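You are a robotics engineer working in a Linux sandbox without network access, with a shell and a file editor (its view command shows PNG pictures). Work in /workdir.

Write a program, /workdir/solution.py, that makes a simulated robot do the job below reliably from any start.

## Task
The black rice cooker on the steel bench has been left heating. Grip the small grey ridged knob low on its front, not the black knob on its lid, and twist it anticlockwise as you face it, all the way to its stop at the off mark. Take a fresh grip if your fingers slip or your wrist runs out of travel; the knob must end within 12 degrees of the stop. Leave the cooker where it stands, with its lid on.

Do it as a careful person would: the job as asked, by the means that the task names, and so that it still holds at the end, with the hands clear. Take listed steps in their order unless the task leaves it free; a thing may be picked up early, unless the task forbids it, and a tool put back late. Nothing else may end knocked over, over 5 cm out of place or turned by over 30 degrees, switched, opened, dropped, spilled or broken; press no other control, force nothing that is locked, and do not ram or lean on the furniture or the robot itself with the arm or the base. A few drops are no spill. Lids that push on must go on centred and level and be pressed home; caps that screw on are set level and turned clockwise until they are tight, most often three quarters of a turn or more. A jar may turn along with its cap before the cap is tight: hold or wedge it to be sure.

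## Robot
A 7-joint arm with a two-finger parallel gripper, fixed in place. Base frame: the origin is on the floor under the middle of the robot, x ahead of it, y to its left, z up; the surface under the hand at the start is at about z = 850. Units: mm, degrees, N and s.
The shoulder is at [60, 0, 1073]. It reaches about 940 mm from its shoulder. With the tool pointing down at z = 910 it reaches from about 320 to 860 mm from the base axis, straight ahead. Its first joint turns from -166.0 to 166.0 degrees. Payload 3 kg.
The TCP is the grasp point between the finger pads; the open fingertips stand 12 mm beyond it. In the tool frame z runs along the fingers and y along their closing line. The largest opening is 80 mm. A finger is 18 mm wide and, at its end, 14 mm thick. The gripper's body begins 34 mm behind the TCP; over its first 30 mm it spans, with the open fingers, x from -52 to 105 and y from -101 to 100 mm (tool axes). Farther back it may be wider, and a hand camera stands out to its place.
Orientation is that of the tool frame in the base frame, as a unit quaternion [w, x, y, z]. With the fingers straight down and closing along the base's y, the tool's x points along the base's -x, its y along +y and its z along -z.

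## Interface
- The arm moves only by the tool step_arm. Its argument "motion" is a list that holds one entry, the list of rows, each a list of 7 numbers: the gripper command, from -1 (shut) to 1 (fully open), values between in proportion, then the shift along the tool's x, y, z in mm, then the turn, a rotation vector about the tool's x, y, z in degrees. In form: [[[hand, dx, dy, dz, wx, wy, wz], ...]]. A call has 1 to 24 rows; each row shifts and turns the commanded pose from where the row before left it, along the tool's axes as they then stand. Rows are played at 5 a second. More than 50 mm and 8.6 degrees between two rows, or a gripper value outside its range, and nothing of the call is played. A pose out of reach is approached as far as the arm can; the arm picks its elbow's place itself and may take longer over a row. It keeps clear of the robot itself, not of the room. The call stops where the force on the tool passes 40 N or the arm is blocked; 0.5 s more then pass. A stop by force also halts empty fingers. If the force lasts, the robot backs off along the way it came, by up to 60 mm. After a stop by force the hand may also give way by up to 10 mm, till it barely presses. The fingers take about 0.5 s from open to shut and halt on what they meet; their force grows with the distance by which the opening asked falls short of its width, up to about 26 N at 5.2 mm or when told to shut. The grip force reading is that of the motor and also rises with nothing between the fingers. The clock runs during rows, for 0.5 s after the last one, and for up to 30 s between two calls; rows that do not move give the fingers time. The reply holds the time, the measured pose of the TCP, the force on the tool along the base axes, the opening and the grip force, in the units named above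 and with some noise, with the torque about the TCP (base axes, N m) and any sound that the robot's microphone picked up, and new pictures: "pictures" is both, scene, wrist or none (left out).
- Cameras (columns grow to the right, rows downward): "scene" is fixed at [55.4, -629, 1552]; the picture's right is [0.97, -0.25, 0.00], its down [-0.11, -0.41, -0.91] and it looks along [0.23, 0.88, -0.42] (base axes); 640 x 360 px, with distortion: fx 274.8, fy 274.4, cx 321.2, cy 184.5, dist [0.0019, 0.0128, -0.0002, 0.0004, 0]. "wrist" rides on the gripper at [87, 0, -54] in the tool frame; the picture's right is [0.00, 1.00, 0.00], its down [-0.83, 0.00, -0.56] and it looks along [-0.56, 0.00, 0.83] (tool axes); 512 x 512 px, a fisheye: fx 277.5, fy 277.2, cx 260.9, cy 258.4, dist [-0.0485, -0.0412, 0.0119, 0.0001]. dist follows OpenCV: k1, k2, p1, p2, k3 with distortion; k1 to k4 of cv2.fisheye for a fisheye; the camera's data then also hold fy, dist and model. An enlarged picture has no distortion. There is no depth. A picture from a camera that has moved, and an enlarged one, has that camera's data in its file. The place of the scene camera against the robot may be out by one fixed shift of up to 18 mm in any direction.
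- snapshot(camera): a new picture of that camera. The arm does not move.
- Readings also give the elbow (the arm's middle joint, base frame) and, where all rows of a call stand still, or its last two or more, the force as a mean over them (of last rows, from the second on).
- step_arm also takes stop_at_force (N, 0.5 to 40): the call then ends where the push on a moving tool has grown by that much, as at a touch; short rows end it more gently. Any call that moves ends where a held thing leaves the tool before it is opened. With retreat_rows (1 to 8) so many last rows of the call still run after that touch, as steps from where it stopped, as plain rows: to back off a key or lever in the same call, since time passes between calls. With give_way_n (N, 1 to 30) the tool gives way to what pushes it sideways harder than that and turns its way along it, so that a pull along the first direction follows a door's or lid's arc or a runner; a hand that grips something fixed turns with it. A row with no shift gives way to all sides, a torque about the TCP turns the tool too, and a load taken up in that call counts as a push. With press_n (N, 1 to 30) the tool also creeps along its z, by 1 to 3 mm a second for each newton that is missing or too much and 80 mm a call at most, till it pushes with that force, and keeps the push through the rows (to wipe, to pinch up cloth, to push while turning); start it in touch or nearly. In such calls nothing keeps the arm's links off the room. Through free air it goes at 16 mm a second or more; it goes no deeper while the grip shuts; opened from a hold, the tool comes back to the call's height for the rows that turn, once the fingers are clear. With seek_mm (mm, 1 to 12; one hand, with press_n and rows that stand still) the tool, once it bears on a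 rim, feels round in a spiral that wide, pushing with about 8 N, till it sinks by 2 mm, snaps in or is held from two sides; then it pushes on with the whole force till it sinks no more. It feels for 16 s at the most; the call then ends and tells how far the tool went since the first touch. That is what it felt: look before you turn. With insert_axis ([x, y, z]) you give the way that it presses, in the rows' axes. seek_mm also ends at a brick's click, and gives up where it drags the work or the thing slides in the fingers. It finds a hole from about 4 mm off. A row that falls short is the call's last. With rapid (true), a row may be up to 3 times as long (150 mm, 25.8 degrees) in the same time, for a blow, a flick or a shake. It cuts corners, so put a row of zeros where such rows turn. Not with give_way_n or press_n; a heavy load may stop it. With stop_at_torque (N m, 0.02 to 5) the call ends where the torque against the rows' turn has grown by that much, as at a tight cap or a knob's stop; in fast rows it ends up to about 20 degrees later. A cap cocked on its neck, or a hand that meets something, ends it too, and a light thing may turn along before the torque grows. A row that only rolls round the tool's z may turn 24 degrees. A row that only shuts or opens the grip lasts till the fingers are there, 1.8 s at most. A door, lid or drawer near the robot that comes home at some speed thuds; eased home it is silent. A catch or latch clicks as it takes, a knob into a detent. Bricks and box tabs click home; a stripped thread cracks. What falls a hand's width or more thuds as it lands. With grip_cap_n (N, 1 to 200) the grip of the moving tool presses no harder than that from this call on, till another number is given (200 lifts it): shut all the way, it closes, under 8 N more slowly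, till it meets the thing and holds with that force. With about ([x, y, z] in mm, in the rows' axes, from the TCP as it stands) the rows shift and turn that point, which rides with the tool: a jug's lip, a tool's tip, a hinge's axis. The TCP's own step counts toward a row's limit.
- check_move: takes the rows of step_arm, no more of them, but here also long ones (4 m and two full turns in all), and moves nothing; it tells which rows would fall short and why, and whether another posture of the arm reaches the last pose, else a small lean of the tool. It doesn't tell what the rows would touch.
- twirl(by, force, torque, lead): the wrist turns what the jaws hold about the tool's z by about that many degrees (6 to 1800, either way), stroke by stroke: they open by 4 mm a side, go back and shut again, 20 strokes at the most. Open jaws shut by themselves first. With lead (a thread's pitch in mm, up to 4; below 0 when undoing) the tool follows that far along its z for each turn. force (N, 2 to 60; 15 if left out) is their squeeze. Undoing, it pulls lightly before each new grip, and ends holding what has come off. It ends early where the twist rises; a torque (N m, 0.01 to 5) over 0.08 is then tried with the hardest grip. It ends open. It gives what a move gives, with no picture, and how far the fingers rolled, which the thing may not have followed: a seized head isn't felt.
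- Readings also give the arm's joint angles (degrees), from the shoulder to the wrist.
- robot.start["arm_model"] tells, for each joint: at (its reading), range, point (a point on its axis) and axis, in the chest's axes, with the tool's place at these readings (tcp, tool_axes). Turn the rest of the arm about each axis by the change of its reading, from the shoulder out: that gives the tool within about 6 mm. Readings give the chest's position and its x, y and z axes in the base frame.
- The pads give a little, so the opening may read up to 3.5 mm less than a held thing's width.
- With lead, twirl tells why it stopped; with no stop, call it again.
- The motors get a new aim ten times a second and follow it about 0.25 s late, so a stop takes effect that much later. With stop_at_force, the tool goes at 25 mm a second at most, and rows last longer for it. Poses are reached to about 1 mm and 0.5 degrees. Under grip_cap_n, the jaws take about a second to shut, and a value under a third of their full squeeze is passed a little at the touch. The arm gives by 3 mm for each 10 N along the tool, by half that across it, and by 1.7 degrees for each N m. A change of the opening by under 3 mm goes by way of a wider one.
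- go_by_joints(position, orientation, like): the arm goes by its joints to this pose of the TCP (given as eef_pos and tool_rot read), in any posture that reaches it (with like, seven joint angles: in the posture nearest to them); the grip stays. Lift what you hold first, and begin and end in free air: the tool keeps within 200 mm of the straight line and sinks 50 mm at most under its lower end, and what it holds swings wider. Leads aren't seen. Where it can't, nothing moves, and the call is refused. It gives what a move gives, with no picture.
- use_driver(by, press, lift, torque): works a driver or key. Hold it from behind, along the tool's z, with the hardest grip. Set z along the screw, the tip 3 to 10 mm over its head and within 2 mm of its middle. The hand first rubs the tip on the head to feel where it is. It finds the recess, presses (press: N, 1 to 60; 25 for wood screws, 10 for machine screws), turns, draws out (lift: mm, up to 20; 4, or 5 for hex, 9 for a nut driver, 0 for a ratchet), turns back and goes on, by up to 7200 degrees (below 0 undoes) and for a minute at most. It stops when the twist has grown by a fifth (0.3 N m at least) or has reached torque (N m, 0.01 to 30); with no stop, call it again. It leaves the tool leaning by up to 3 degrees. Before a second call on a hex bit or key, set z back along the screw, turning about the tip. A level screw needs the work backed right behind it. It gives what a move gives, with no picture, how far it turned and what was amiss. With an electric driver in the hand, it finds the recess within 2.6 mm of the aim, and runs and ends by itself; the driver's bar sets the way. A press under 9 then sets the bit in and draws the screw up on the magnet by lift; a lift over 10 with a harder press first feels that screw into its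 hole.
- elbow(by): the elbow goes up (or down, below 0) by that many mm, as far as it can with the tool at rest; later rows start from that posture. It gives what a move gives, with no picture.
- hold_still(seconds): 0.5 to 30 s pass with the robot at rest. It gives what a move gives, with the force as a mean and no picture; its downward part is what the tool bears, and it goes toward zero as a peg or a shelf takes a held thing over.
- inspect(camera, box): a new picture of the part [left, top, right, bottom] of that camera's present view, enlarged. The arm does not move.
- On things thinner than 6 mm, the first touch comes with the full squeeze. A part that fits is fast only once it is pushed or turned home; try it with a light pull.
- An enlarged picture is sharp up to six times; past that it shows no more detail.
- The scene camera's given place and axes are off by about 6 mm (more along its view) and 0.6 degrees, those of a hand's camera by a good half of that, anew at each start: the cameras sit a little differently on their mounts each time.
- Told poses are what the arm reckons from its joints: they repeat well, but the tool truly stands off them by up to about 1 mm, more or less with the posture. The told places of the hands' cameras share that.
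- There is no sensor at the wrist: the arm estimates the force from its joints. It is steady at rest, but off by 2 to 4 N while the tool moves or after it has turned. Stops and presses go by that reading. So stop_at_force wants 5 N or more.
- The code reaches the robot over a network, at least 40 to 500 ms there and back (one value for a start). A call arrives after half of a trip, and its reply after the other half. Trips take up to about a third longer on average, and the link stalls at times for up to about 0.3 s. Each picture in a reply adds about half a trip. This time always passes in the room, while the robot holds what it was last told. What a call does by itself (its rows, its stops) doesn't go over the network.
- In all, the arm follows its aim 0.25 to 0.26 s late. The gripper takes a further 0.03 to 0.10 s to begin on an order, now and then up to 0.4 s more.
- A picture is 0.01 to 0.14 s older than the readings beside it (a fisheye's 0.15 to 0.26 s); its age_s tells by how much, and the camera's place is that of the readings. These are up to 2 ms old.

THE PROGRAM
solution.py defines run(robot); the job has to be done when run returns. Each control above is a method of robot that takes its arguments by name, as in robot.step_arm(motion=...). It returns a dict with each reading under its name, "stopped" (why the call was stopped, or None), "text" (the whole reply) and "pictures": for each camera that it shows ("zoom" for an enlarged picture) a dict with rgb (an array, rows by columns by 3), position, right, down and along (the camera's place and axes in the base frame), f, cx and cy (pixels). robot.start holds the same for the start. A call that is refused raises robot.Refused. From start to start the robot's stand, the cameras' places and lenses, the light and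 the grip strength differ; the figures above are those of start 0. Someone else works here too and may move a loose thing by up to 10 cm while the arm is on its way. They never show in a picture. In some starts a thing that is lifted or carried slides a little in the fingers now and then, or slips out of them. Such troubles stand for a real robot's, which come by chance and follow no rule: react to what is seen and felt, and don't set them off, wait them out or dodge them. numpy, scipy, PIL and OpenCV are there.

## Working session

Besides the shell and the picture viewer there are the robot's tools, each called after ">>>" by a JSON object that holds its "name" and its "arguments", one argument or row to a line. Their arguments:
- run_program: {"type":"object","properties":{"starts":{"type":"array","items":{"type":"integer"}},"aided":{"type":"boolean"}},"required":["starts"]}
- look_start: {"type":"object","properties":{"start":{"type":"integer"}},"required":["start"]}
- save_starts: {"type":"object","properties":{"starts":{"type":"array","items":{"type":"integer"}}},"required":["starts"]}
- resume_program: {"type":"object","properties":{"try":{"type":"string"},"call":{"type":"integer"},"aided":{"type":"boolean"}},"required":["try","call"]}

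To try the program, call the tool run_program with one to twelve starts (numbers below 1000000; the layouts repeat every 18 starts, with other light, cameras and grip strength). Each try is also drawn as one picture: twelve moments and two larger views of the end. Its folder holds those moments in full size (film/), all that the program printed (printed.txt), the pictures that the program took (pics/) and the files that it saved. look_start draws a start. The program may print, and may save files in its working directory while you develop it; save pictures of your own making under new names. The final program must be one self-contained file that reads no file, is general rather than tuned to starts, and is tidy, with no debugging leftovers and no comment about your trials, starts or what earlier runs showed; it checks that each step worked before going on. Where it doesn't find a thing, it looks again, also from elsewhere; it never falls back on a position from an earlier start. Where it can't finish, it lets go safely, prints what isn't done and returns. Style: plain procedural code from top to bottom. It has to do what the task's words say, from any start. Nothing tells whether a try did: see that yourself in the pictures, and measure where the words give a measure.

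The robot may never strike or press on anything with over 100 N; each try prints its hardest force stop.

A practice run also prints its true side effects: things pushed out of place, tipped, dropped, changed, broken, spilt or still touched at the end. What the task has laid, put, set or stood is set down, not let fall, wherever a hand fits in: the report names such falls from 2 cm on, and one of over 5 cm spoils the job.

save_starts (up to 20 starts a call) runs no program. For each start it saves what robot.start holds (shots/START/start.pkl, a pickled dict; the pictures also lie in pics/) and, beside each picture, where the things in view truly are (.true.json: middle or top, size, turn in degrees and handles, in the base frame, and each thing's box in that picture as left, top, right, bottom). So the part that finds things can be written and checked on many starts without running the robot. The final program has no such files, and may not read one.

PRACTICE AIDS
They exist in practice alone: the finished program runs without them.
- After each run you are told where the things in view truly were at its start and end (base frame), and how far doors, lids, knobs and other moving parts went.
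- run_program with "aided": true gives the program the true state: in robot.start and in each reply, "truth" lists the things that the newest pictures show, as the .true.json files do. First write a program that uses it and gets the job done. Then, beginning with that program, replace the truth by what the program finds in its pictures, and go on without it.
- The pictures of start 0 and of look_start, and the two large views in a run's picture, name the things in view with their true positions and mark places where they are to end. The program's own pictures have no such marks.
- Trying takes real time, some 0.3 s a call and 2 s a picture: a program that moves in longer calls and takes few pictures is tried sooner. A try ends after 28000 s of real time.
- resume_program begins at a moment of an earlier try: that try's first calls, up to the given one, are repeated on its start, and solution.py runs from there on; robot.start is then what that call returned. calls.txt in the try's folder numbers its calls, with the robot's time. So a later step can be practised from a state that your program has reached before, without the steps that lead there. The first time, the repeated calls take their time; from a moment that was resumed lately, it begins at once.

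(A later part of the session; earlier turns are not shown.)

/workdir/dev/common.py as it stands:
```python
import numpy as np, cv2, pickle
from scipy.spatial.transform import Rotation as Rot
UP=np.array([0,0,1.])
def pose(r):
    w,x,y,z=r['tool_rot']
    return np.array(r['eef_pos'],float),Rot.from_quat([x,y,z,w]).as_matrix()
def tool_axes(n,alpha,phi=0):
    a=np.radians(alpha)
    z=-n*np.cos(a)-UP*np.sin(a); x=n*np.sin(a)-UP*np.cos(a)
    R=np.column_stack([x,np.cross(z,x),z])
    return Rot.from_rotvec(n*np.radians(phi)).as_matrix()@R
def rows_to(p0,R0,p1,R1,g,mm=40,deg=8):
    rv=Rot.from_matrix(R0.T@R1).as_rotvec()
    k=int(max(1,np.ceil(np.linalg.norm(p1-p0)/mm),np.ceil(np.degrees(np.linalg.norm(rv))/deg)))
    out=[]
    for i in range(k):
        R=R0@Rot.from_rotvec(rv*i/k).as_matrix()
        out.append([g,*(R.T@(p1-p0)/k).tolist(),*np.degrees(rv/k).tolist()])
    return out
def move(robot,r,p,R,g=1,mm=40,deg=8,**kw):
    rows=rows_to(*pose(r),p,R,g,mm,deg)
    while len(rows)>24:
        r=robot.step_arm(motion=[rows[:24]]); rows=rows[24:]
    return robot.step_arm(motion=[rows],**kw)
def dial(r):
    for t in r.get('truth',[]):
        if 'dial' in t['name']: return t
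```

>>> {"name": "run_program", "arguments": {
  "starts": [0],
  "aided": true
}}

```text
start 0: the program ran to its end; ended at 15 s after 8 calls; force stops 0; side effects: none; picture: runs/002_start0/film.png
truly, at the start (base frame, mm): rice cooker heat dial middle [823.0, -120.0, 902.0], turned to 70.0 degrees (shut 210.0, open 0.0); used noodle cup middle [620.0, 460.0, 902.0], turned -90.0 degrees; kitchen scale tare button middle [624.0, 575.0, 869.0], slid to -0.0 (shut 0.0, open 2.0)
truly, at the end (base frame, mm): rice cooker heat dial middle [823.0, -120.0, 902.0], turned to 70.0 degrees (shut 210.0, open 0.0); rice cooker middle [953.0, -120.0, 945.0], turned -90.0 degrees; rice cooker lid middle [953.0, -120.0, 1065.0], turned -90.0 degrees; rice cooker cord middle [1102.0, -149.0, 910.0]; kettle base middle [960.0, -412.0, 861.0], turned -90.0 degrees; kettle switch middle [863.0, -468.0, 888.0], turned to 0.0 degrees (shut 0.0, open 14.0); kettle middle [960.0, -444.0, 964.0], turned -90.0 degrees; rice cooker plug middle [1134.0, -170.0, 1080.0], turned -90.0 degrees; measuring jug middle [1010.0, 185.0, 922.0], turned -90.0 degrees; cereal bowl middle [850.0, 300.0, 884.0], turned -90.0 degrees
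truly, parts that move: rice cooker heat dial turns from 210 (shut) to 0 (open) degrees: 70 at the start, 70 to 70 on the way, 70 at the end; kitchen scale tare button slides from 0 (shut) to 2 (open) mm: -0 at the start, -0 to -0 on the way, -0 at the end; kettle lid turns from 0 (shut) to 82 (open) degrees: -0 at the start, -0 to -0 on the way, -0 at the end; kettle switch turns from 0 (shut) to 14 (open) degrees: 0 at the start, 0 to 0 on the way, 0 at the end
wn', 'truth', 'pictures']
time: 7.5
eef_pos: [762.8, -120.1, 922.3]
tool_rot: [0.302, -0.001, 0.953, 0.0]
contact_force: [-0.3, 0.1, 0.9]
moment: [0.05, 0.13, 0.03]
gripper_width: 79.9
finger_force: 0.0
joint angles: [7.4, 31.8, -14.2, 108.1, 58.7, 10.3, -57.9]
elbow: [295.0, 10.1, 1299.0]
joints allow a turn about the tool's z of: [180.0, -240.0]
chest position: [0.1, -0.0, 1073.2]
chest axes: [[1.0, 0.0, 0.0], [0.0, 1.0, 0.0], [0.0, 0.0, 1.0]]
3.70 times; it has an f, cx and cy of its own {'position': array([ 661.3, -119.6,  915.8]), 'right': array([-5.e-04,  1.e+00, -5.e-04]), 'down': array([3.543e-01, 6.000e-04, 9.352e-01]), 'along': array([ 9.352e-01,  4.000e-04, -3.543e-01]), 'f': 1027.7, 'cx': 260.0, 'cy': -57.9, 'age_s': 0.219, 'rgb': (512, 512, 3)} ['stopped', 'text', '3.70 times; it has an f, cx and cy of its own', 'truth', 'pictures']
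time: 10.5
eef_pos: [774.5, -86.0, 922.8]
tool_rot: [0.286, 0.286, 0.91, -0.088]
contact_force: [-2.1, -0.3, 1.7]
moment: [-0.05, -0.09, 0.05]
gripper_width: 79.9
finger_force: 0.0
joint angles: [43.6, 48.3, -51.4, 106.5, 44.7, 15.7, 6.2]
elbow: [300.0, 139.9, 1245.0]
joints allow a turn about the tool's z of: [120.0, -280.0]
chest position: [0.1, 0.1, 1073.2]
chest axes: [[1.0, 0.0002, 0.0], [-0.0002, 1.0, 0.0], [0.0, 0.0, 1.0]]
3.70 times; it has an f, cx and cy of its own {'position': array([690.4, -27.1, 915.7]), 'right': array([0.571 , 0.821 , 0.0018]), 'down': array([ 0.2925, -0.2055,  0.9339]), 'along': array([ 0.7671, -0.5327, -0.3575]), 'f': 1026.7, 'cx': 264.1, 'cy': -57.9, 'age_s': 0.205, 'rgb': (512, 512, 3)} ['stopped', 'text', '3.70 times; it has an f, cx and cy of its own', 'truth', 'pictures']
time: 13.4
eef_pos: [762.6, -119.7, 971.5]
tool_rot: [0.258, -0.001, 0.966, -0.001]
contact_force: [1.1, -0.5, -0.8]
moment: [0.08, 0.12, -0.12]
gripper_width: 79.9
finger_force: 0.0
joint angles: [20.4, 29.1, -31.1, 107.7, 46.4, 22.5, -43.3]
elbow: [277.0, 35.0, 1315.1]
joints allow a turn about the tool's z of: [170.0, -240.0]
chest position: [0.2, -0.0, 1073.2]
chest axes: [[1.0, 0.0, 0.0], [0.0, 1.0, 0.0], [0.0, 0.0, 1.0]]
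4.09 times; it has an f, cx and cy of its own {'position': array([ 661.2, -119.1,  974.7]), 'right': array([ 0.0032,  1.    , -0.0026]), 'down': array([0.4378, 0.001 , 0.8991]), 'along': array([ 0.8991, -0.004 , -0.4378]), 'f': 1133.6, 'cx': 264.1, 'cy': 217.9, 'age_s': 0.217, 'rgb': (512, 512, 3)} ['stopped', 'text', '4.09 times; it has an f, cx and cy of its own', 'truth', 'pictures']
```

```bash
cd /workdir; ls runs/002_start0 runs/002_start0/*/; cat runs/002_start0/calls.txt | cut -c1-200; cat > dev/tile.py <<'E'
import sys,cv2,numpy as np
out,cols,w=sys.argv[1],int(sys.argv[2]),int(sys.argv[3]); fs=sys.argv[4:]
ims=[]
for f in fs:
    im=cv2.imread(f); im=cv2.resize(im,(w,int(im.shape[0]*w/im.shape[1])),interpolation=cv2.INTER_AREA)
    if 'wrist' in f or 'zoom' in f: im=im[::-1,::-1].copy()
    cv2.putText(im,f.replace('runs/','').replace('pics/','')[:-4],(3,12),0,0.4,(0,255,255),1); ims.append(im)
H=max(i.shape[0] for i in ims); ims=[np.pad(i,((0,H-i.shape[0]),(0,0),(0,0))) for i in ims]
while len(ims)%cols: ims.append(ims[0]*0)
cv2.imwrite(out,np.vstack([np.hstack(ims[i:i+cols]) for i in range(0,len(ims),cols)]))
E
python dev/tile.py dev/t.png 4 450 runs/002_start0/pics/*zoom*.png $(ls runs/002_start0/pics/*wrist.png | tail -4)
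```

```text
runs/002_start0:
calls.txt
film
film.png
pics
printed.txt
solution.py

runs/002_start0/film/:
00_0s.png
01_0s.png
02_4s.png
03_4s.png
04_8s.png
05_8s.png
06_11s.png
07_11s.png
08_13s.png
09_13s.png
10_15s.png
11_15s.png

runs/002_start0/pics/:
000_scene.json
000_scene.png
000_wrist.json
000_wrist.png
001_scene.json
001_scene.png
001_wrist.json
001_wrist.png
002_zoom.json
002_zoom.png
003_scene.json
003_scene.png
003_wrist.json
003_wrist.png
004_zoom.json
004_zoom.png
005_scene.json
005_scene.png
005_wrist.json
005_wrist.png
006_zoom.json
006_zoom.png
007_scene.json
007_scene.png
007_wrist.json
007_wrist.png
008_zoom.json
008_zoom.png
1 4.1 s step_arm
2 4.8 s inspect
3 7.5 s step_arm
4 8.3 s inspect
5 10.5 s step_arm
6 11.3 s inspect
7 13.4 s step_arm
8 14.2 s inspect
```

View /workdir/dev/t.png

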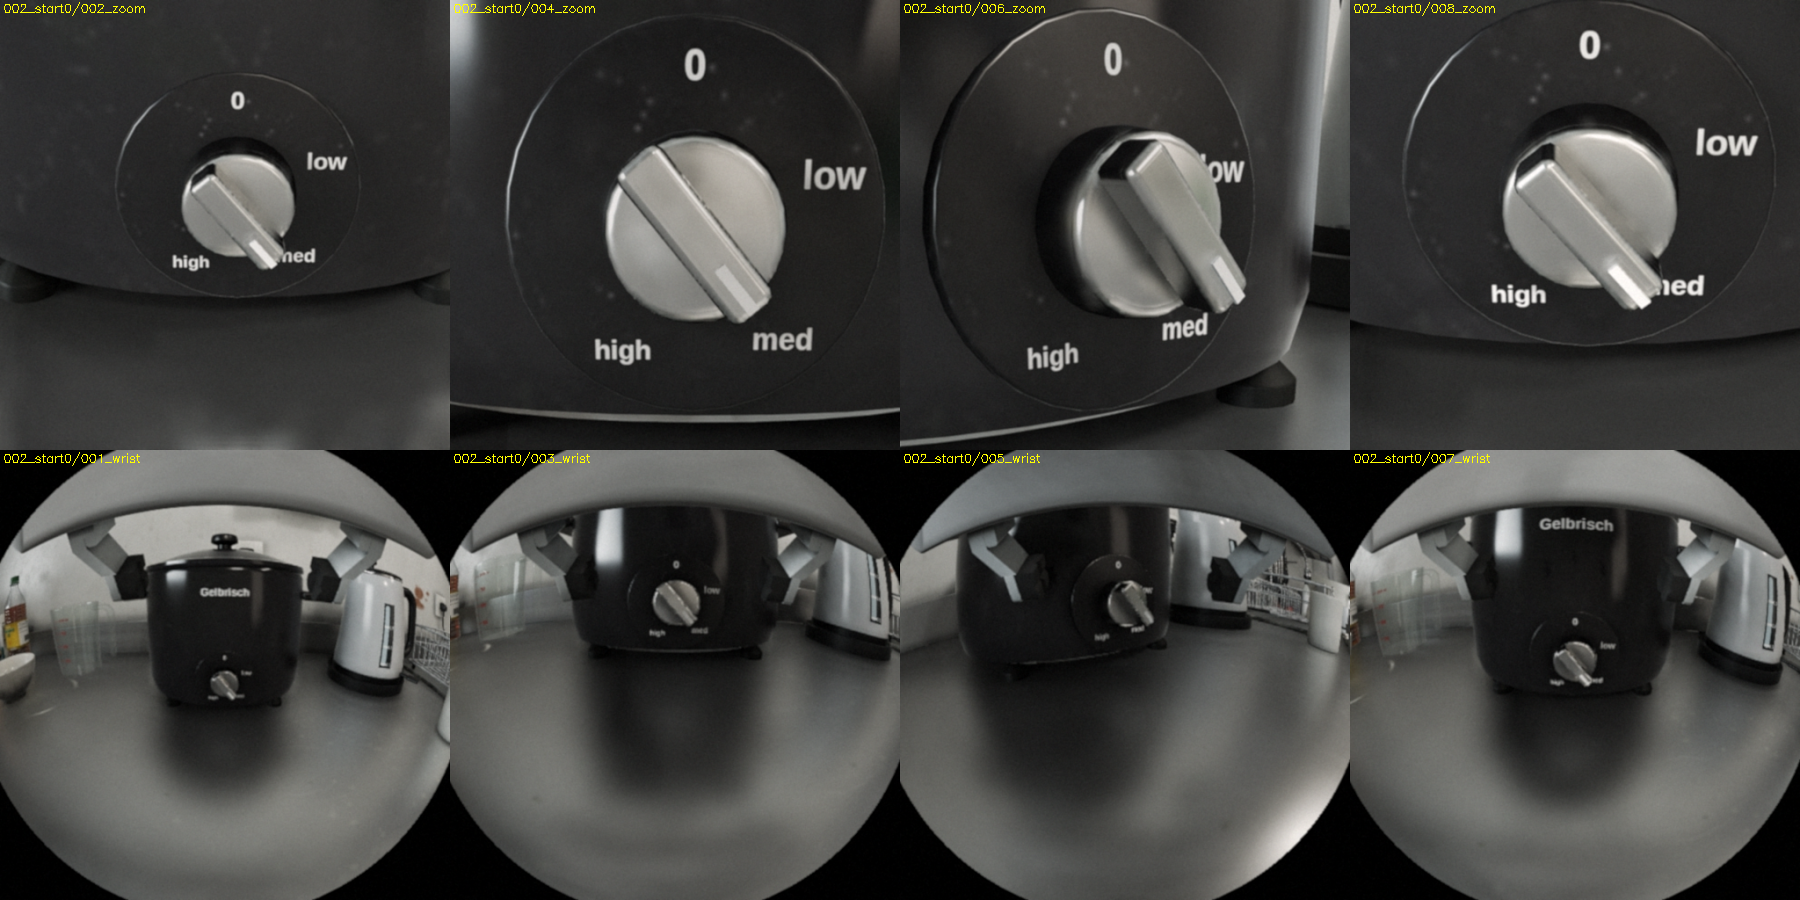

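View /workdir/runs/002_start0/film.png

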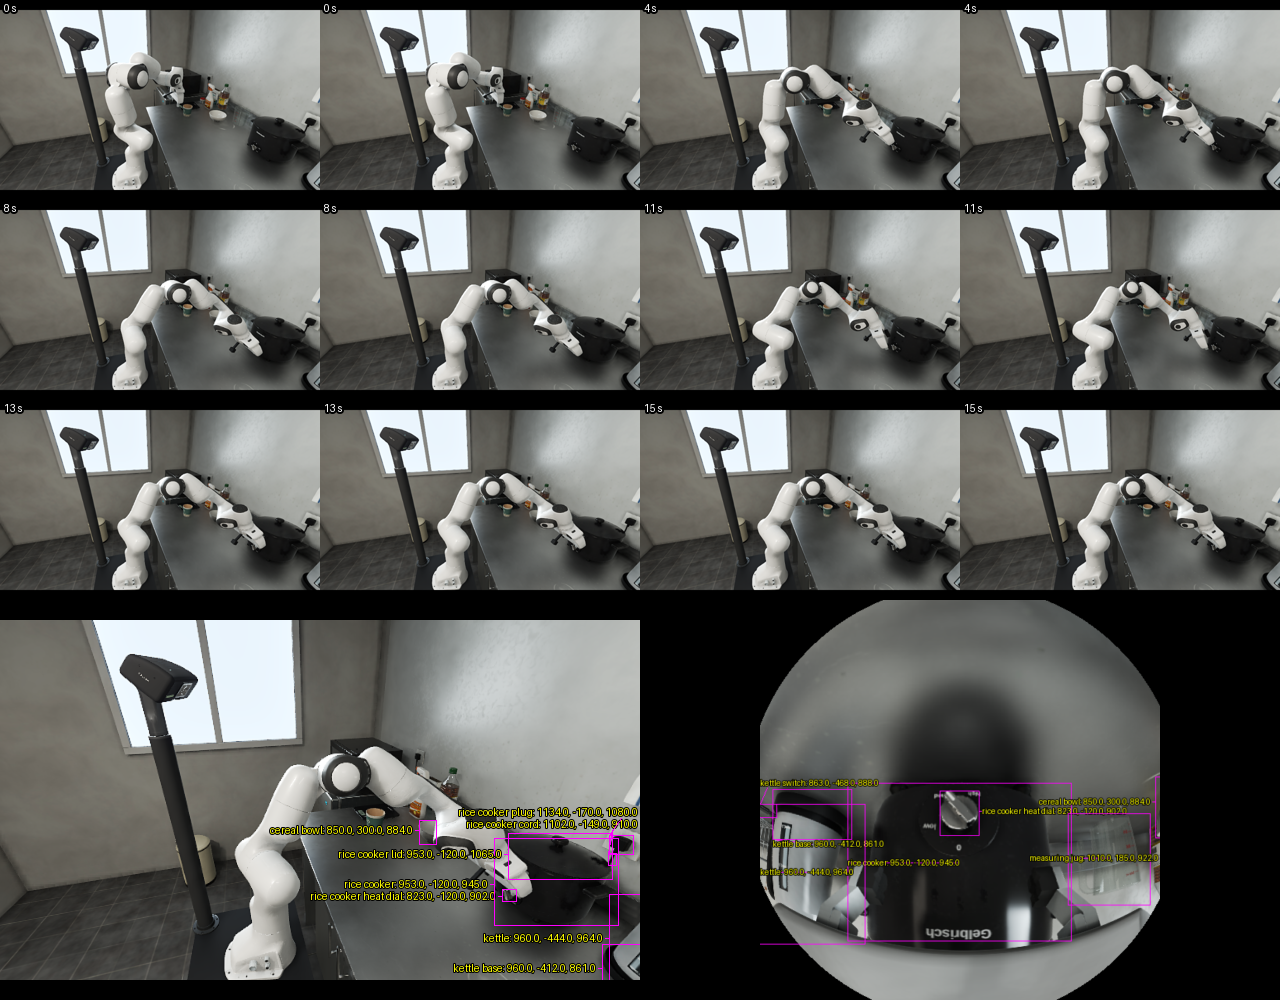

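```bash
cd /workdir; cat > dev/tri0.py <<'E'
import json,numpy as np
def ray(i,u,v):
    c=json.load(open(f'runs/002_start0/pics/{i:03d}_zoom.json'))
    u=511-((u%450+.5)*512/450-.5); v=511-((v+.5)*512/450-.5)
    d=np.array(c['along'])+np.array(c['right'])*(u-c['cx'])/c['f']+np.array(c['down'])*(v-c['cy'])/c['f']
    return np.array(c['position']),d/np.linalg.norm(d)
def tri(obs):
    A=0;b=0;rs=[ray(*o) for o in obs]
    for p,d in rs:
        M=np.eye(3)-np.outer(d,d);A=A+M;b=b+M@p
    X=np.linalg.solve(A,b)
    return X.round(1),[round(float(np.linalg.norm(np.cross(X-p,d))),2) for p,d in rs]
print('0',tri([(2,237,101),(4,695,65),(6,1113,59),(8,1589,45)]))
print('high',tri([(2,190,262),(4,622,351),(6,1052,356),(8,1518,295)]))
print('low',tri([(2,326,161),(4,835,175),(8,1726,142)]))
print('med',tri([(4,782,339),(6,1185,328)]))
print('ptr',tri([(2,263,253),(4,736,289),(6,1228,279),(8,1629,285)]))
print('tail',tri([(2,204,183),(4,640,167),(6,1143,157),(8,1535,174)]))
def onx(o,x):
    p,d=ray(*o);return (p+d*(x-p[0])/d[0]).round(1)
for x in (820,823,826): print(onx((4,606,230),x),onx((4,786,225),x),onx((6,1074,225),x))
print(open('runs/002_start0/pics/004_zoom.json').read())
E
python dev/tri0.py
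cat dev/common.py > solution.py; cat >> solution.py <<'E'
def zoom_at(robot,cam,c,P,h):
    d=P-c['position']; v=np.array([[[d@c['right'],d@c['down'],d@c['along']]]])
    Km=np.array([[c['f'],0,c['cx']],[0,c['fy'],c['cy']],[0,0,1]])
    f=cv2.fisheye.projectPoints if cam=='wrist' else cv2.projectPoints
    uv=f(v,np.zeros(3),np.zeros(3),Km,np.array(c['dist']))[0].ravel()
    return robot.inspect(camera=cam,box=[int(uv[0]-h),int(uv[1]-h),int(uv[0]+h),int(uv[1]+h)])
def run(robot):
    r=robot.start
    S=r['pictures']['scene']
    P=S['position']+S['along']*480+S['right']*120
    print(P)
    d=P-S['position']; d[2]=0; d/=np.linalg.norm(d)
    n=-np.cross(d,UP)
    r=move(robot,r,P,tool_axes(n,90),pictures='both')
    p,R=pose(r); c=r['pictures']['wrist']
    zoom_at(robot,'scene',S,p+R@[30,0,-50],55)
    zoom_at(robot,'wrist',c,p+R@[0,45,0],43)
    zoom_at(robot,'wrist',c,p+R@[0,-45,0],43)
    r=robot.step_arm(motion=[[[-1,0,0,0,0,0,0]]*4],pictures='wrist')
    print(r['text'])
    zoom_at(robot,'wrist',c,p+R@[0,0,0],43)
    r=robot.step_arm(motion=[[[1,0,0,0,0,0,0]]*4])
    d=P-S['position']; d/=np.linalg.norm(d)
    e=np.degrees(np.arcsin(-d[2]))
    R=tool_axes(n,90,e)
    if abs(R[:,1]@d)<0.99: R=tool_axes(n,90,-e)
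    r=move(robot,r,P,R,pictures='both')
    print(r['text'])
    p,R=pose(r)
    zoom_at(robot,'scene',S,p+R@[30,0,-50],55)
    pickle.dump((p,R),open('side.pkl','wb'))
E
```

```text
0 (array([ 833.1, -124.2,  931.7]), [1.37, 1.11, 1.32, 0.67])
high (array([ 833.4, -110.6,  882. ]), [1.29, 0.9, 1.41, 0.72])
low (array([ 839. , -149.9,  912.8]), [0.42, 0.07, 0.48])
med (array([ 829.7, -140.3,  883.9]), [0.27, 0.27])
ptr (array([ 808.5, -130.6,  897. ]), [1.43, 1.09, 1.6, 0.89])
tail (array([ 811.9, -115.2,  915.8]), [1.44, 1.41, 1.24, 0.78])
[ 820.  -108.6  904.4] [ 820.  -139.   905.2] [ 820.  -108.7  905. ]
[ 823.  -108.4  904.2] [ 823.  -139.3  905. ] [ 823.  -110.6  904.8]
[ 826.  -108.2  904. ] [ 826.  -139.7  904.8] [ 826.  -112.5  904.5]
{"position": [661.3, -119.6, 915.8], "right": [-0.0005, 1.0, -0.0005], "down": [0.3543, 0.0006, 0.9352], "along": [0.9352, 0.0004, -0.3543], "f": 1027.7, "cx": 260.0, "cy": -57.9, "age_s": 0.219}
```

>>> {"name": "run_program", "arguments": {
  "starts": [8],
  "aided": true
}}

```text
start 8: the program ran to its end; ended at 8 s after 9 calls; force stops 0; side effects: none; picture: runs/003_start8/film.png
truly, at the start (base frame, mm): rice cooker heat dial middle [823.0, -120.0, 902.0], turned to 70.0 degrees (shut 210.0, open 0.0); mug middle [490.0, -518.0, 897.0], turned -90.0 degrees
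truly, at the end (base frame, mm): rice cooker heat dial middle [823.0, -120.0, 902.0], turned to 70.0 degrees (shut 210.0, open 0.0); mug middle [730.0, -500.0, 897.0], turned -70.0 degrees; mug middle [490.0, -518.0, 897.0], turned -90.0 degrees; rice cooker lid middle [953.0, -120.0, 1065.0], turned -90.0 degrees; kettle lid middle [961.0, -415.0, 1065.0], turned to -0.0 degrees (shut 0.0, open 82.0); kettle switch middle [863.0, -467.0, 888.0], turned to 0.0 degrees (shut 0.0, open 14.0); used steel cup middle [630.0, -600.0, 889.0], turned -90.0 degrees; rice cooker middle [953.0, -120.0, 945.0], turned -90.0 degrees
truly, parts that move: rice cooker heat dial turns from 210 (shut) to 0 (open) degrees: 70 at the start, 70 to 70 on the way, 70 at the end; kettle lid turns from 0 (shut) to 82 (open) degrees: -0 at the start, -0 to -0 on the way, -0 at the end; kettle switch turns from 0 (shut) to 14 (open) degrees: 0 at the start, 0 to 0 on the way, 0 at the end
[ 593.964 -255.512 1140.048]
time: 4.7
eef_pos: [594.2, -255.3, 1140.0]
tool_rot: [-0.001, 0.481, 0.877, 0.0]
contact_force: [2.2, -0.4, -0.4]
mean force: [2.18, -0.44, -0.4]
moment: [0.02, 0.02, -0.05]
gripper_width: 0.0
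finger_force: 30.7
joint angles: [-7.8, 5.9, -18.6, 101.2, 2.0, 73.3, 30.6]
elbow: [166.0, -41.0, 1379.1]
joints allow a turn about the tool's z of: [90.0, -240.0]
chest position: [0.0, -0.1, 1073.1]
chest axes: [[1.0, 0.0, 0.0], [0.0, 1.0, 0.0], [0.0, 0.0, 1.0]]
time: 8.0
eef_pos: [593.8, -255.1, 1140.9]
tool_rot: [-0.122, 0.465, 0.846, -0.23]
contact_force: [1.7, 1.1, -0.8]
moment: [-0.18, -0.07, -0.11]
gripper_width: 79.9
finger_force: 0.0
joint angles: [-2.3, 18.6, -18.2, 84.5, -18.4, 96.0, 38.2]
elbow: [234.0, -33.1, 1347.0]
joints allow a turn about the tool's z of: [80.0, -250.0]
chest position: [-0.1, -0.1, 1073.1]
chest axes: [[1.0, 0.0, 0.0], [0.0, 1.0, 0.0], [0.0, 0.0, 1.0]]
```

```bash
cd /workdir; ls runs/003_start8 runs/003_start8/pics; cat > dev/side.py <<'E'
import json,pickle,numpy as np,cv2,glob
D='runs/003_start8/'
fs=sorted(glob.glob(D+'pics/*zoom.png'))
p,R=pickle.load(open(glob.glob(D+'**/side.pkl',recursive=True)[0],'rb'))
c=json.load(open(fs[-1][:-3]+'json')); im=cv2.imread(fs[-1])
s=4
X,Z=np.meshgrid(np.arange(-80,140,1/s),np.arange(-160,30,1/s))
P=p+X[...,None]*R[:,0]+Z[...,None]*R[:,2]-c['position']
u=P@c['right']/(P@c['along'])*c['f']+c['cx'];v=P@c['down']/(P@c['along'])*c['f']+c['cy']
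o=cv2.remap(im,u.astype('f'),v.astype('f'),1)
for x in range(-80,140,20):
    cv2.line(o,((x+80)*s,0),((x+80)*s,999),(0,200,255),1);cv2.putText(o,str(x),((x+80)*s,12),0,.4,(0,0,255))
for z in range(-160,30,20):
    cv2.line(o,(0,(z+160)*s),(999,(z+160)*s),(0,200,255),1);cv2.putText(o,str(z),(0,(z+160)*s),0,.4,(0,0,255))
z=[cv2.resize(cv2.imread(f),(380,380),interpolation=cv2.INTER_AREA) for f in fs[:4]]
cv2.imwrite('dev/t.png',np.hstack([o,np.vstack([np.hstack([z[0],z[3]]),np.hstack([z[2],z[1]])])]))
E
python dev/side.py
```

```text
runs/003_start8:
calls.txt
film
film.png
pics
printed.txt
side.pkl
solution.py

runs/003_start8/pics:
000_scene.json
000_scene.png
000_wrist.json
000_wrist.png
001_scene.json
001_scene.png
001_wrist.json
001_wrist.png
002_zoom.json
002_zoom.png
003_zoom.json
003_zoom.png
004_zoom.json
004_zoom.png
005_wrist.json
005_wrist.png
006_zoom.json
006_zoom.png
008_scene.json
008_scene.png
008_wrist.json
008_wrist.png
009_zoom.json
009_zoom.png
```

View /workdir/dev/t.png

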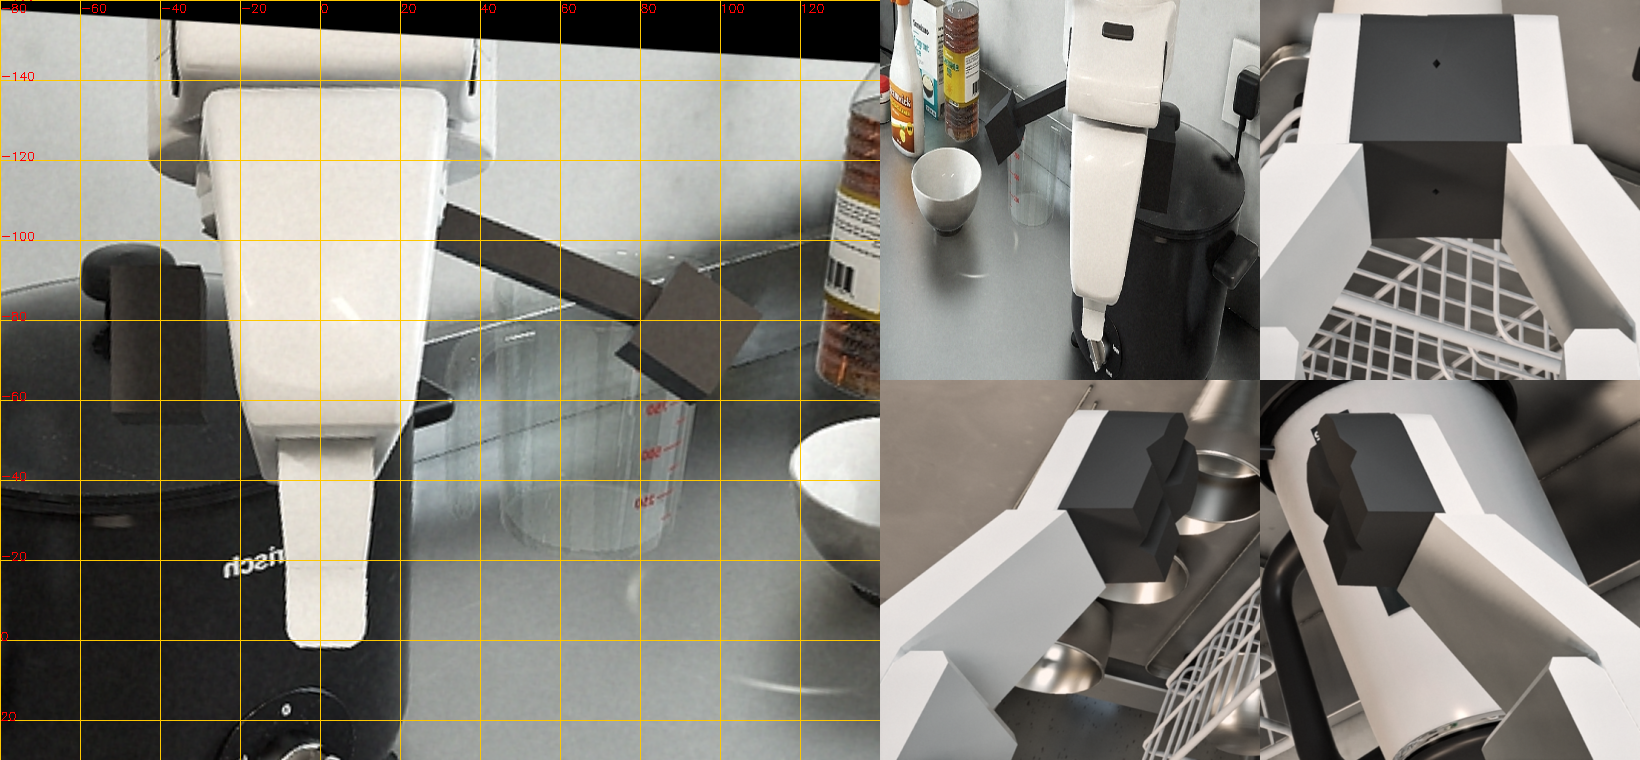

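```bash
cd /workdir; cat dev/common.py > solution.py; cat >> solution.py <<'E'
def zoom_at(robot,cam,c,P,h):
    d=P-c['position']; v=np.array([[[d@c['right'],d@c['down'],d@c['along']]]])
    Km=np.array([[c['f'],0,c['cx']],[0,c['fy'],c['cy']],[0,0,1]])
    f=cv2.fisheye.projectPoints if cam=='wrist' else cv2.projectPoints
    uv=f(v,np.zeros(3),np.zeros(3),Km,np.array(c['dist']))[0].ravel()
    return robot.inspect(camera=cam,box=[int(uv[0]-h),int(uv[1]-h),int(uv[0]+h),int(uv[1]+h)])
def show(tag,r,P,R,n):
    p,Rm=pose(r); s=np.cross(UP,n); B=np.array([s,UP,n])
    t=dial(r)
    print(tag,'dp',(B@(p-P)).round(1),'dr',(B@Rot.from_matrix(Rm@R.T).as_rotvec(degrees=True)).round(1),'F',(B@r['contact_force']).round(1),'M',(B@r['moment']).round(2),'w',r['gripper_width'],r['finger_force'],r['stopped'],t and t['now'],[l for l in r['text'].split('\n') if 'ound' in l or 'click' in l or 'hear' in l])
def run(robot):
    r=robot.start; S=r['pictures']['scene']
    t=dial(r); K=np.array(t['pivot']); n=np.array(t['axis']); n/=np.linalg.norm(n)
    al=46
    r=move(robot,r,K+n*150+UP*120,tool_axes(n,55))
    G=K+n*18
    r=move(robot,r,K+n*50,tool_axes(n,al,-25),0.2,mm=25)
    P=K+n*50;R=tool_axes(n,al,-25)
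    show('pre',r,P,R,n); print(r['joint angles'])
    for i in range(2):
        r=robot.step_arm(motion=[[[.2,0,0,0,0,0,0]]]); show('zero',r,P,R,n)
    for i in range(2):
        r=move(robot,r,P,R,.2); show('corr',r,P,R,n)
    r=move(robot,r,G,R,.2,mm=3,stop_at_force=8,pictures='wrist'); show('in',r,G,R,n)
    zoom_at(robot,'scene',S,K+n*40+UP*30,50)
    for k in range(3):
        r=robot.step_arm(motion=[[[-1,0,0,0,0,0,0]]*3],pictures='wrist'); show('grip',r,G,R,n)
        for j in range(1,6):
            w=(R.T@n*5).tolist()
            r=robot.step_arm(motion=[[[-1,0,0,0,*w]]*2],pictures='wrist' if j==5 or k==2 else 'none'); show('turn',r,G,tool_axes(n,al,-25+10*j),n)
        print(r['joint angles'])
        if k==0: zoom_at(robot,'scene',S,K+n*40+UP*30,50)
        r=robot.step_arm(motion=[[[.2,0,0,0,0,0,0]]*2]); show('open',r,G,tool_axes(n,al,25),n)
        r=robot.step_arm(motion=[[[.2,0,0,0,*(R.T@n*-5).tolist()]]*10],pictures='wrist'); show('back',r,G,R,n)
    r=move(robot,r,K+n*80+UP*30,tool_axes(n,al),0.2,mm=15,pictures='wrist')
E
```

```text
(no output)
```

>>> {"name": "run_program", "arguments": {
  "starts": [0],
  "aided": true
}}

```text
start 0: the program ran to its end; ended at 57 s after 34 calls; force stops 0; side effects: none; picture: runs/004_start0/film.png
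truly, at the start (base frame, mm): rice cooker heat dial middle [823.0, -120.0, 902.0], turned to 70.0 degrees (shut 210.0, open 0.0); used noodle cup middle [620.0, 460.0, 902.0], turned -90.0 degrees; kitchen scale tare button middle [624.0, 575.0, 869.0], slid to -0.0 (shut 0.0, open 2.0)
truly, at the end (base frame, mm): rice cooker heat dial middle [822.0, -119.0, 902.0], turned to 210.0 degrees (shut 210.0, open 0.0); rice cooker middle [953.0, -120.0, 945.0], turned -90.0 degrees; rice cooker lid middle [953.0, -120.0, 1065.0], turned -90.0 degrees; rice cooker cord middle [1102.0, -149.0, 910.0]; kettle base middle [960.0, -412.0, 861.0], turned -90.0 degrees; kettle switch middle [863.0, -468.0, 888.0], turned to 0.0 degrees (shut 0.0, open 14.0); kettle middle [960.0, -444.0, 964.0], turned -90.0 degrees; rice cooker plug middle [1134.0, -170.0, 1080.0], turned -90.0 degrees; measuring jug middle [1010.0, 185.0, 922.0], turned -90.0 degrees; cereal bowl middle [850.0, 300.0, 884.0], turned -90.0 degrees
truly, parts that move: rice cooker heat dial turns from 210 (shut) to 0 (open) degrees: 70 at the start, 70 to 210 on the way, 210 at the end; kitchen scale tare button slides from 0 (shut) to 2 (open) mm: -0 at the start, -0 to -0 on the way, -0 at the end; kettle switch turns from 0 (shut) to 14 (open) degrees: 0 at the start, 0 to 0 on the way, 0 at the end; kettle lid turns from 0 (shut) to 82 (open) degrees: -0 at the start, -0 to -0 on the way, -0 at the end
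w 33.0 25.6 None 90.0 []
turn dp [-0.1  0.1 -0.1] dr [ 0.1 -0.2 -0.3] F [ 2.3 -1.5  3. ] M [0.35 0.19 0.02] w 33.0 26.1 None 99.8 []
turn dp [-0.2  0.1 -0.1] dr [ 0.1 -0.2 -0.1] F [ 1.3 -2.1  3.3] M [0.04 0.14 0.17] w 33.0 25.7 None 109.9 []
turn dp [-0.2  0.2 -0.2] dr [ 0.  -0.2 -0.2] F [ 3.2 -2.1  1.7] M [ 0.11 -0.19 -0.03] w 33.0 25.7 None 119.7 []
[16.7, 48.9, -19.4, 92.4, 74.6, -10.3, -78.8]
open dp [-0.3  0.2 -0.2] dr [ 0.  -0.2 -0.2] F [ 0.  -3.2  0.8] M [0.31 0.02 0.14] w 47.9 0.1 None 119.7 []
back dp [-0.9  0.2 -0.2] dr [ 0.1 -0.5 -0.3] F [0.1 0.6 1. ] M [ 0.06 -0.14  0.12] w 47.9 0.0 None 119.7 []
grip dp [-0.4  0.   0. ] dr [ 0.1 -0.3 -0.2] F [1.  0.4 0.2] M [ 0.34  0.12 -0.04] w 33.0 26.2 None 120.3 []
turn dp [-0.4  0.   0.1] dr [ 0.  -0.3  0. ] F [-0.6 -0.4  3.2] M [-0.14 -0.17 -0.06] w 33.0 25.7 None 130.5 []
turn dp [-0.4  0.1  0.1] dr [-0.  -0.1  0. ] F [-0.1 -1.  -0.5] M [ 0.   -0.22 -0.1 ] w 33.0 25.5 None 140.7 ['heard: click']
turn dp [-0.4  0.1  0.1] dr [-0.  -0.2  0. ] F [-1.1 -2.5  3.3] M [0.13 0.17 0.02] w 33.0 25.8 None 150.8 []
turn dp [-0.5  0.2  0.1] dr [-0.  -0.2 -0.1] F [-0.2 -2.  -0.9] M [-0.02 -0.07  0.18] w 33.0 26.3 None 160.7 []
turn dp [-0.5  0.2  0.1] dr [ 0.1 -0.2  0.2] F [ 0.1 -1.3  0.2] M [0.36 0.05 0.19] w 33.0 26.1 None 171.2 []
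[16.7, 48.9, -19.4, 92.7, 73.2, -10.7, -77.7]
open dp [-0.5  0.2  0.1] dr [ 0.1 -0.2 -0.1] F [ 0.6 -3.8  1.2] M [0.62 0.   0.1 ] w 47.9 0.0 None 171.1 []
back dp [-0.6  0.5 -0.3] dr [-0.  -0.2 -0.1] F [1.5 1.4 0.4] M [-0.1  -0.13 -0.11] w 47.9 0.0 None 171.1 []
grip dp [-0.4  0.1 -0.5] dr [-0.  -0.2 -0. ] F [1.3 1.  0.5] M [ 0.   -0.15 -0.04] w 32.6 25.8 None 171.3 []
turn dp [-0.4  0.  -0.4] dr [ 0.3 -0.1 -0. ] F [ 0.2 -1.1  0.2] M [ 0.05 -0.09 -0.18] w 32.6 26.2 None 181.2 []
turn dp [-0.5  0.1 -0.4] dr [-0.1 -0.  -0.1] F [-2.  -1.  -1.2] M [-0.05  0.    0.04] w 32.6 26.2 None 191.2 []
turn dp [-0.5  0.1 -0.3] dr [ 0.2 -0.1  0. ] F [-2.1 -0.7 -1.7] M [-0.02  0.06  0.18] w 32.6 25.9 None 201.4 []
turn dp [-0.5 -0.1 -0.2] dr [ 0.2 -0.2 -0.4] F [-1.5 -1.8  0. ] M [0.08 0.19 0.01] w 32.6 26.2 None 210.0 ['heard: click']
turn dp [ 0.3 -1.4  0. ] dr [-0.1 -0.4 -0.2] F [-2.1 -2.4 -0.8] M [ 0.21 -0.07  0.06] w 32.6 26.1 None 210.0 []
[17.3, 49.1, -20.3, 92.8, 73.6, -10.0, -77.1]
open dp [-0.6  0.9 -0.8] dr [-0.1 -0.5 -0.1] F [ 0.2 -1.8  0. ] M [ 0.12 -0.15  0.17] w 47.6 0.0 None 210.0 []
back dp [-1.   0.4 -0.9] dr [ 0.1 -0.1 -0.1] F [0.3 0.  0.9] M [ 0.05 -0.09  0.  ] w 47.6 0.1 None 210.0 []
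```

```bash
cd /workdir; D=$(ls -d runs/* | tail -1); cat $D/printed.txt; python dev/tile.py dev/t.png 4 450 $D/pics/*zoom*.png $(ls $D/pics/*wrist.png | sed -n '2,4p;6p;9p;$p')
```

```text
pre dp [-0.2  1.   0.4] dr [0.2 0.2 0.2] F [0.9 2.4 1. ] M [-0.17 -0.09 -0.05] w 47.9 0.1 None 70.0 []
[-5.8, 35.4, -5.0, 100.7, 92.3, 26.8, -80.0]
zero dp [-0.9  0.5 -0.1] dr [0.1 0.1 0.3] F [ 1.1  1.3 -0.2] M [-0.23 -0.01 -0.03] w 47.9 0.2 None 70.0 []
zero dp [-0.9  0.4 -0.1] dr [0.1 0.1 0.3] F [ 0.6  1.3 -0.2] M [-0.23 -0.06 -0.02] w 47.9 0.0 None 70.0 []
corr dp [ 0.2 -0.8  0.3] dr [-0.3  0.1 -0.4] F [ 1.1  2.5 -0.7] M [-0.47  0.07 -0.02] w 47.9 0.1 None 70.0 []
corr dp [0.  0.7 0.2] dr [0.  0.1 0.3] F [ 1.   1.9 -0.4] M [-0.29  0.09 -0.09] w 47.9 0.1 None 70.0 []
in dp [-0.3  0.3 -0.2] dr [ 0.1 -0.4 -0.3] F [1.  0.6 1.9] M [ 0.01 -0.18 -0.16] w 47.9 0.0 None 70.0 []
grip dp [-0.1  0.  -0.2] dr [ 0.1 -0.4 -0.3] F [1.5 0.7 1.6] M [-0.16 -0.15 -0.17] w 33.0 26.4 None 70.1 []
turn dp [-0.1  0.  -0.2] dr [ 0.2 -0.3 -0.3] F [1.9 0.4 1. ] M [ 0.17  0.06 -0.08] w 33.0 25.6 None 80.0 []
turn dp [-0.1  0.  -0.1] dr [ 0.2 -0.2 -0.3] F [ 1.9 -2.1 -0.5] M [0.37 0.06 0.18] w 33.0 25.6 None 90.0 []
turn dp [-0.1  0.1 -0.1] dr [ 0.1 -0.2 -0.3] F [ 2.3 -1.5  3. ] M [0.35 0.19 0.02] w 33.0 26.1 None 99.8 []
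turn dp [-0.2  0.1 -0.1] dr [ 0.1 -0.2 -0.1] F [ 1.3 -2.1  3.3] M [0.04 0.14 0.17] w 33.0 25.7 None 109.9 []
turn dp [-0.2  0.2 -0.2] dr [ 0.  -0.2 -0.2] F [ 3.2 -2.1  1.7] M [ 0.11 -0.19 -0.03] w 33.0 25.7 None 119.7 []
[16.7, 48.9, -19.4, 92.4, 74.6, -10.3, -78.8]
open dp [-0.3  0.2 -0.2] dr [ 0.  -0.2 -0.2] F [ 0.  -3.2  0.8] M [0.31 0.02 0.14] w 47.9 0.1 None 119.7 []
back dp [-0.9  0.2 -0.2] dr [ 0.1 -0.5 -0.3] F [0.1 0.6 1. ] M [ 0.06 -0.14  0.12] w 47.9 0.0 None 119.7 []
grip dp [-0.4  0.   0. ] dr [ 0.1 -0.3 -0.2] F [1.  0.4 0.2] M [ 0.34  0.12 -0.04] w 33.0 26.2 None 120.3 []
turn dp [-0.4  0.   0.1] dr [ 0.  -0.3  0. ] F [-0.6 -0.4  3.2] M [-0.14 -0.17 -0.06] w 33.0 25.7 None 130.5 []
turn dp [-0.4  0.1  0.1] dr [-0.  -0.1  0. ] F [-0.1 -1.  -0.5] M [ 0.   -0.22 -0.1 ] w 33.0 25.5 None 140.7 ['heard: click']
turn dp [-0.4  0.1  0.1] dr [-0.  -0.2  0. ] F [-1.1 -2.5  3.3] M [0.13 0.17 0.02] w 33.0 25.8 None 150.8 []
turn dp [-0.5  0.2  0.1] dr [-0.  -0.2 -0.1] F [-0.2 -2.  -0.9] M [-0.02 -0.07  0.18] w 33.0 26.3 None 160.7 []
turn dp [-0.5  0.2  0.1] dr [ 0.1 -0.2  0.2] F [ 0.1 -1.3  0.2] M [0.36 0.05 0.19] w 33.0 26.1 None 171.2 []
[16.7, 48.9, -19.4, 92.7, 73.2, -10.7, -77.7]
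open dp [-0.5  0.2  0.1] dr [ 0.1 -0.2 -0.1] F [ 0.6 -3.8  1.2] M [0.62 0.   0.1 ] w 47.9 0.0 None 171.1 []
back dp [-0.6  0.5 -0.3] dr [-0.  -0.2 -0.1] F [1.5 1.4 0.4] M [-0.1  -0.13 -0.11] w 47.9 0.0 None 171.1 []
grip dp [-0.4  0.1 -0.5] dr [-0.  -0.2 -0. ] F [1.3 1.  0.5] M [ 0.   -0.15 -0.04] w 32.6 25.8 None 171.3 []
turn dp [-0.4  0.  -0.4] dr [ 0.3 -0.1 -0. ] F [ 0.2 -1.1  0.2] M [ 0.05 -0.09 -0.18] w 32.6 26.2 None 181.2 []
turn dp [-0.5  0.1 -0.4] dr [-0.1 -0.  -0.1] F [-2.  -1.  -1.2] M [-0.05  0.    0.04] w 32.6 26.2 None 191.2 []
turn dp [-0.5  0.1 -0.3] dr [ 0.2 -0.1  0. ] F [-2.1 -0.7 -1.7] M [-0.02  0.06  0.18] w 32.6 25.9 None 201.4 []
turn dp [-0.5 -0.1 -0.2] dr [ 0.2 -0.2 -0.4] F [-1.5 -1.8  0. ] M [0.08 0.19 0.01] w 32.6 26.2 None 210.0 ['heard: click']
turn dp [ 0.3 -1.4  0. ] dr [-0.1 -0.4 -0.2] F [-2.1 -2.4 -0.8] M [ 0.21 -0.07  0.06] w 32.6 26.1 None 210.0 []
[17.3, 49.1, -20.3, 92.8, 73.6, -10.0, -77.1]
open dp [-0.6  0.9 -0.8] dr [-0.1 -0.5 -0.1] F [ 0.2 -1.8  0. ] M [ 0.12 -0.15  0.17] w 47.6 0.0 None 210.0 []
back dp [-1.   0.4 -0.9] dr [ 0.1 -0.1 -0.1] F [0.3 0.  0.9] M [ 0.05 -0.09  0.  ] w 47.6 0.1 None 210.0 []
```

View /workdir/dev/t.png

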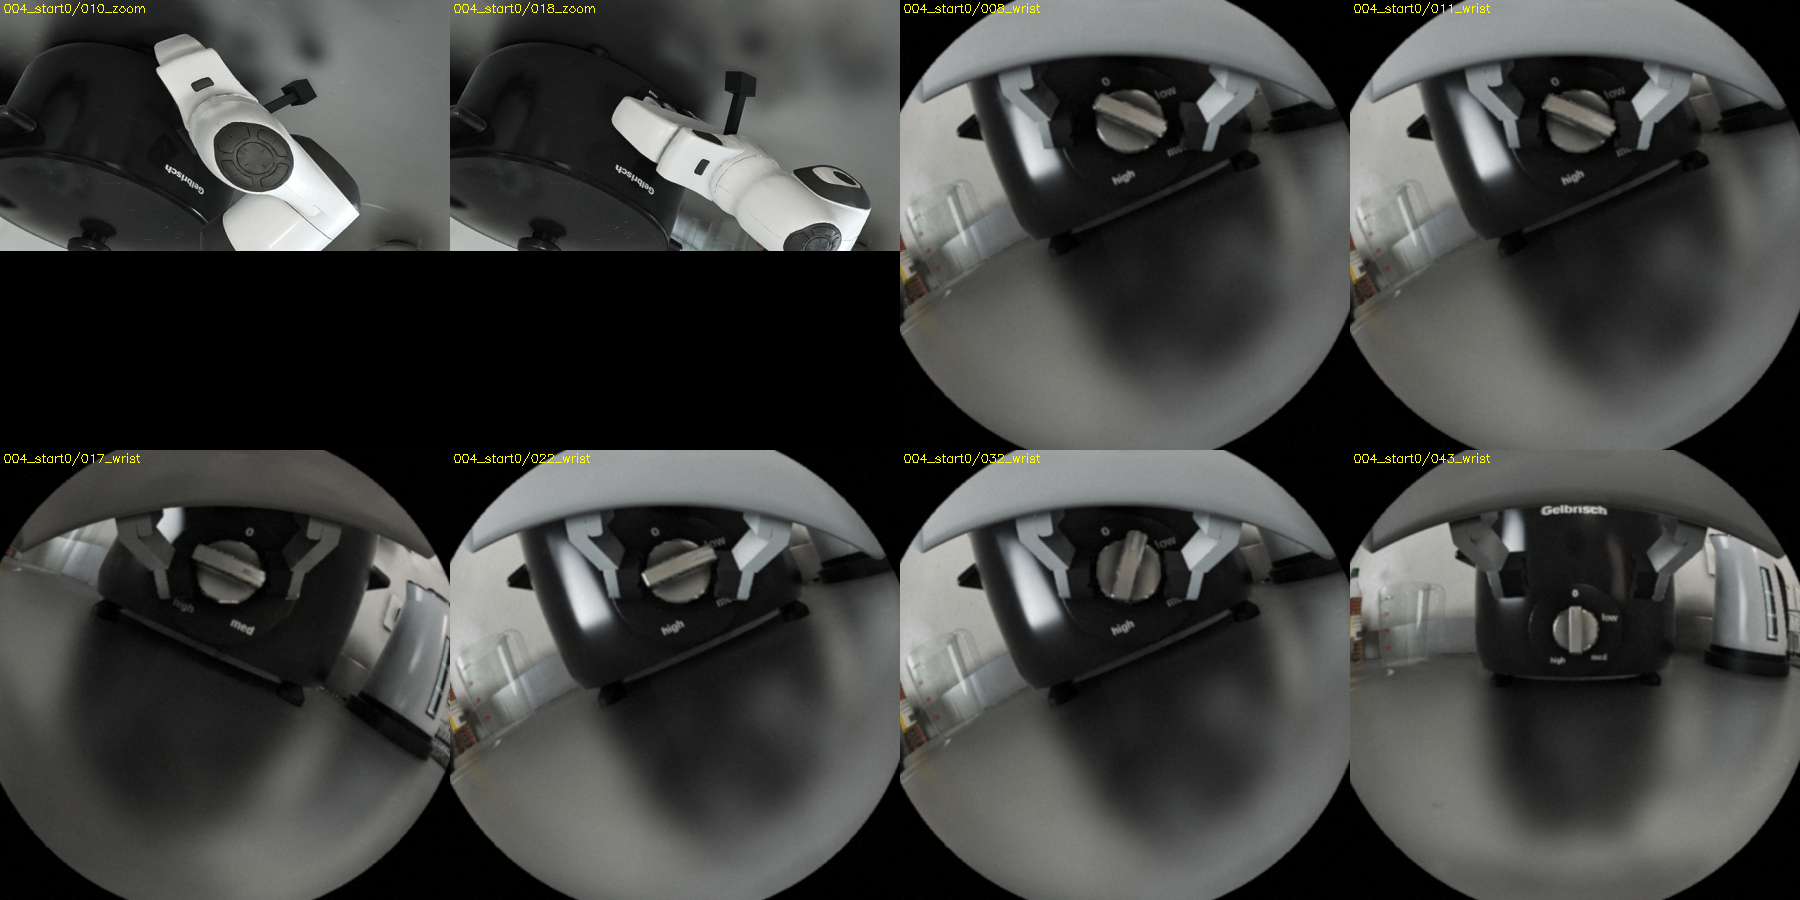

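```bash
cd /workdir; cat dev/common.py > solution.py; cat >> solution.py <<'E'
def zoom_at(robot,c,P,half):
    d=P-c['position']; v=np.array([[[d@c['right'],d@c['down'],d@c['along']]]])
    Km=np.array([[c['f'],0,c['cx']],[0,c['fy'],c['cy']],[0,0,1]])
    uv=cv2.fisheye.projectPoints(v,np.zeros(3),np.zeros(3),Km,np.array(c['dist']))[0].ravel()
    h=max(43,c['f']*half/np.linalg.norm(d))
    return robot.inspect(camera='wrist',box=[int(uv[0]-h),int(uv[1]-h),int(uv[0]+h),int(uv[1]+h)])
def run(robot):
    r=robot.start
    p0,R0=pose(r); c0=r['pictures']['wrist']
    def cam(r):
        p,R=pose(r); T=R@R0.T; c=dict(c0)
        c['position']=p+T@(c0['position']-p0)
        for k in ('right','down','along'): c[k]=T@c0[k]
        return c
    t=dial(r); K=np.array(t['pivot']); n=np.array(t['axis']); n/=np.linalg.norm(n)
    for az in (45,0):
        o=np.array([np.cos(np.radians(az)),np.sin(np.radians(az)),0])
        r=move(robot,r,o*520+UP*1130,tool_axes(-o,60),pictures='wrist')
        zoom_at(robot,cam(r),K,60)
        print(r['joint angles'])
    for dist,az,el,al,yaw,roll in ((230,0,12,55,0,0),(175,14,8,52,25,0),(175,-14,8,52,-25,0),(155,0,0,46,0,25),(155,0,0,46,0,-25)):
        R=Rot.from_rotvec(UP*np.radians(yaw)).as_matrix()@tool_axes(n,al,roll)
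        C=K+dist*(Rot.from_rotvec(UP*np.radians(az)).apply(n)*np.cos(np.radians(el))+UP*np.sin(np.radians(el)))
        P=C-R@[87,0,-54]
        r=move(robot,r,P,R,mm=30,deg=6)
        r=robot.step_arm(motion=[[[1,0,0,0,0,0,0]]])
        z=zoom_at(robot,cam(r),K,48)
        print(r['joint angles'],(pose(r)[0]-P).round(1),r['stopped'],dial(z)['pivot'])
    pickle.dump((K,n),open('truth.pkl','wb'))
E
```

```text
(no output)
```

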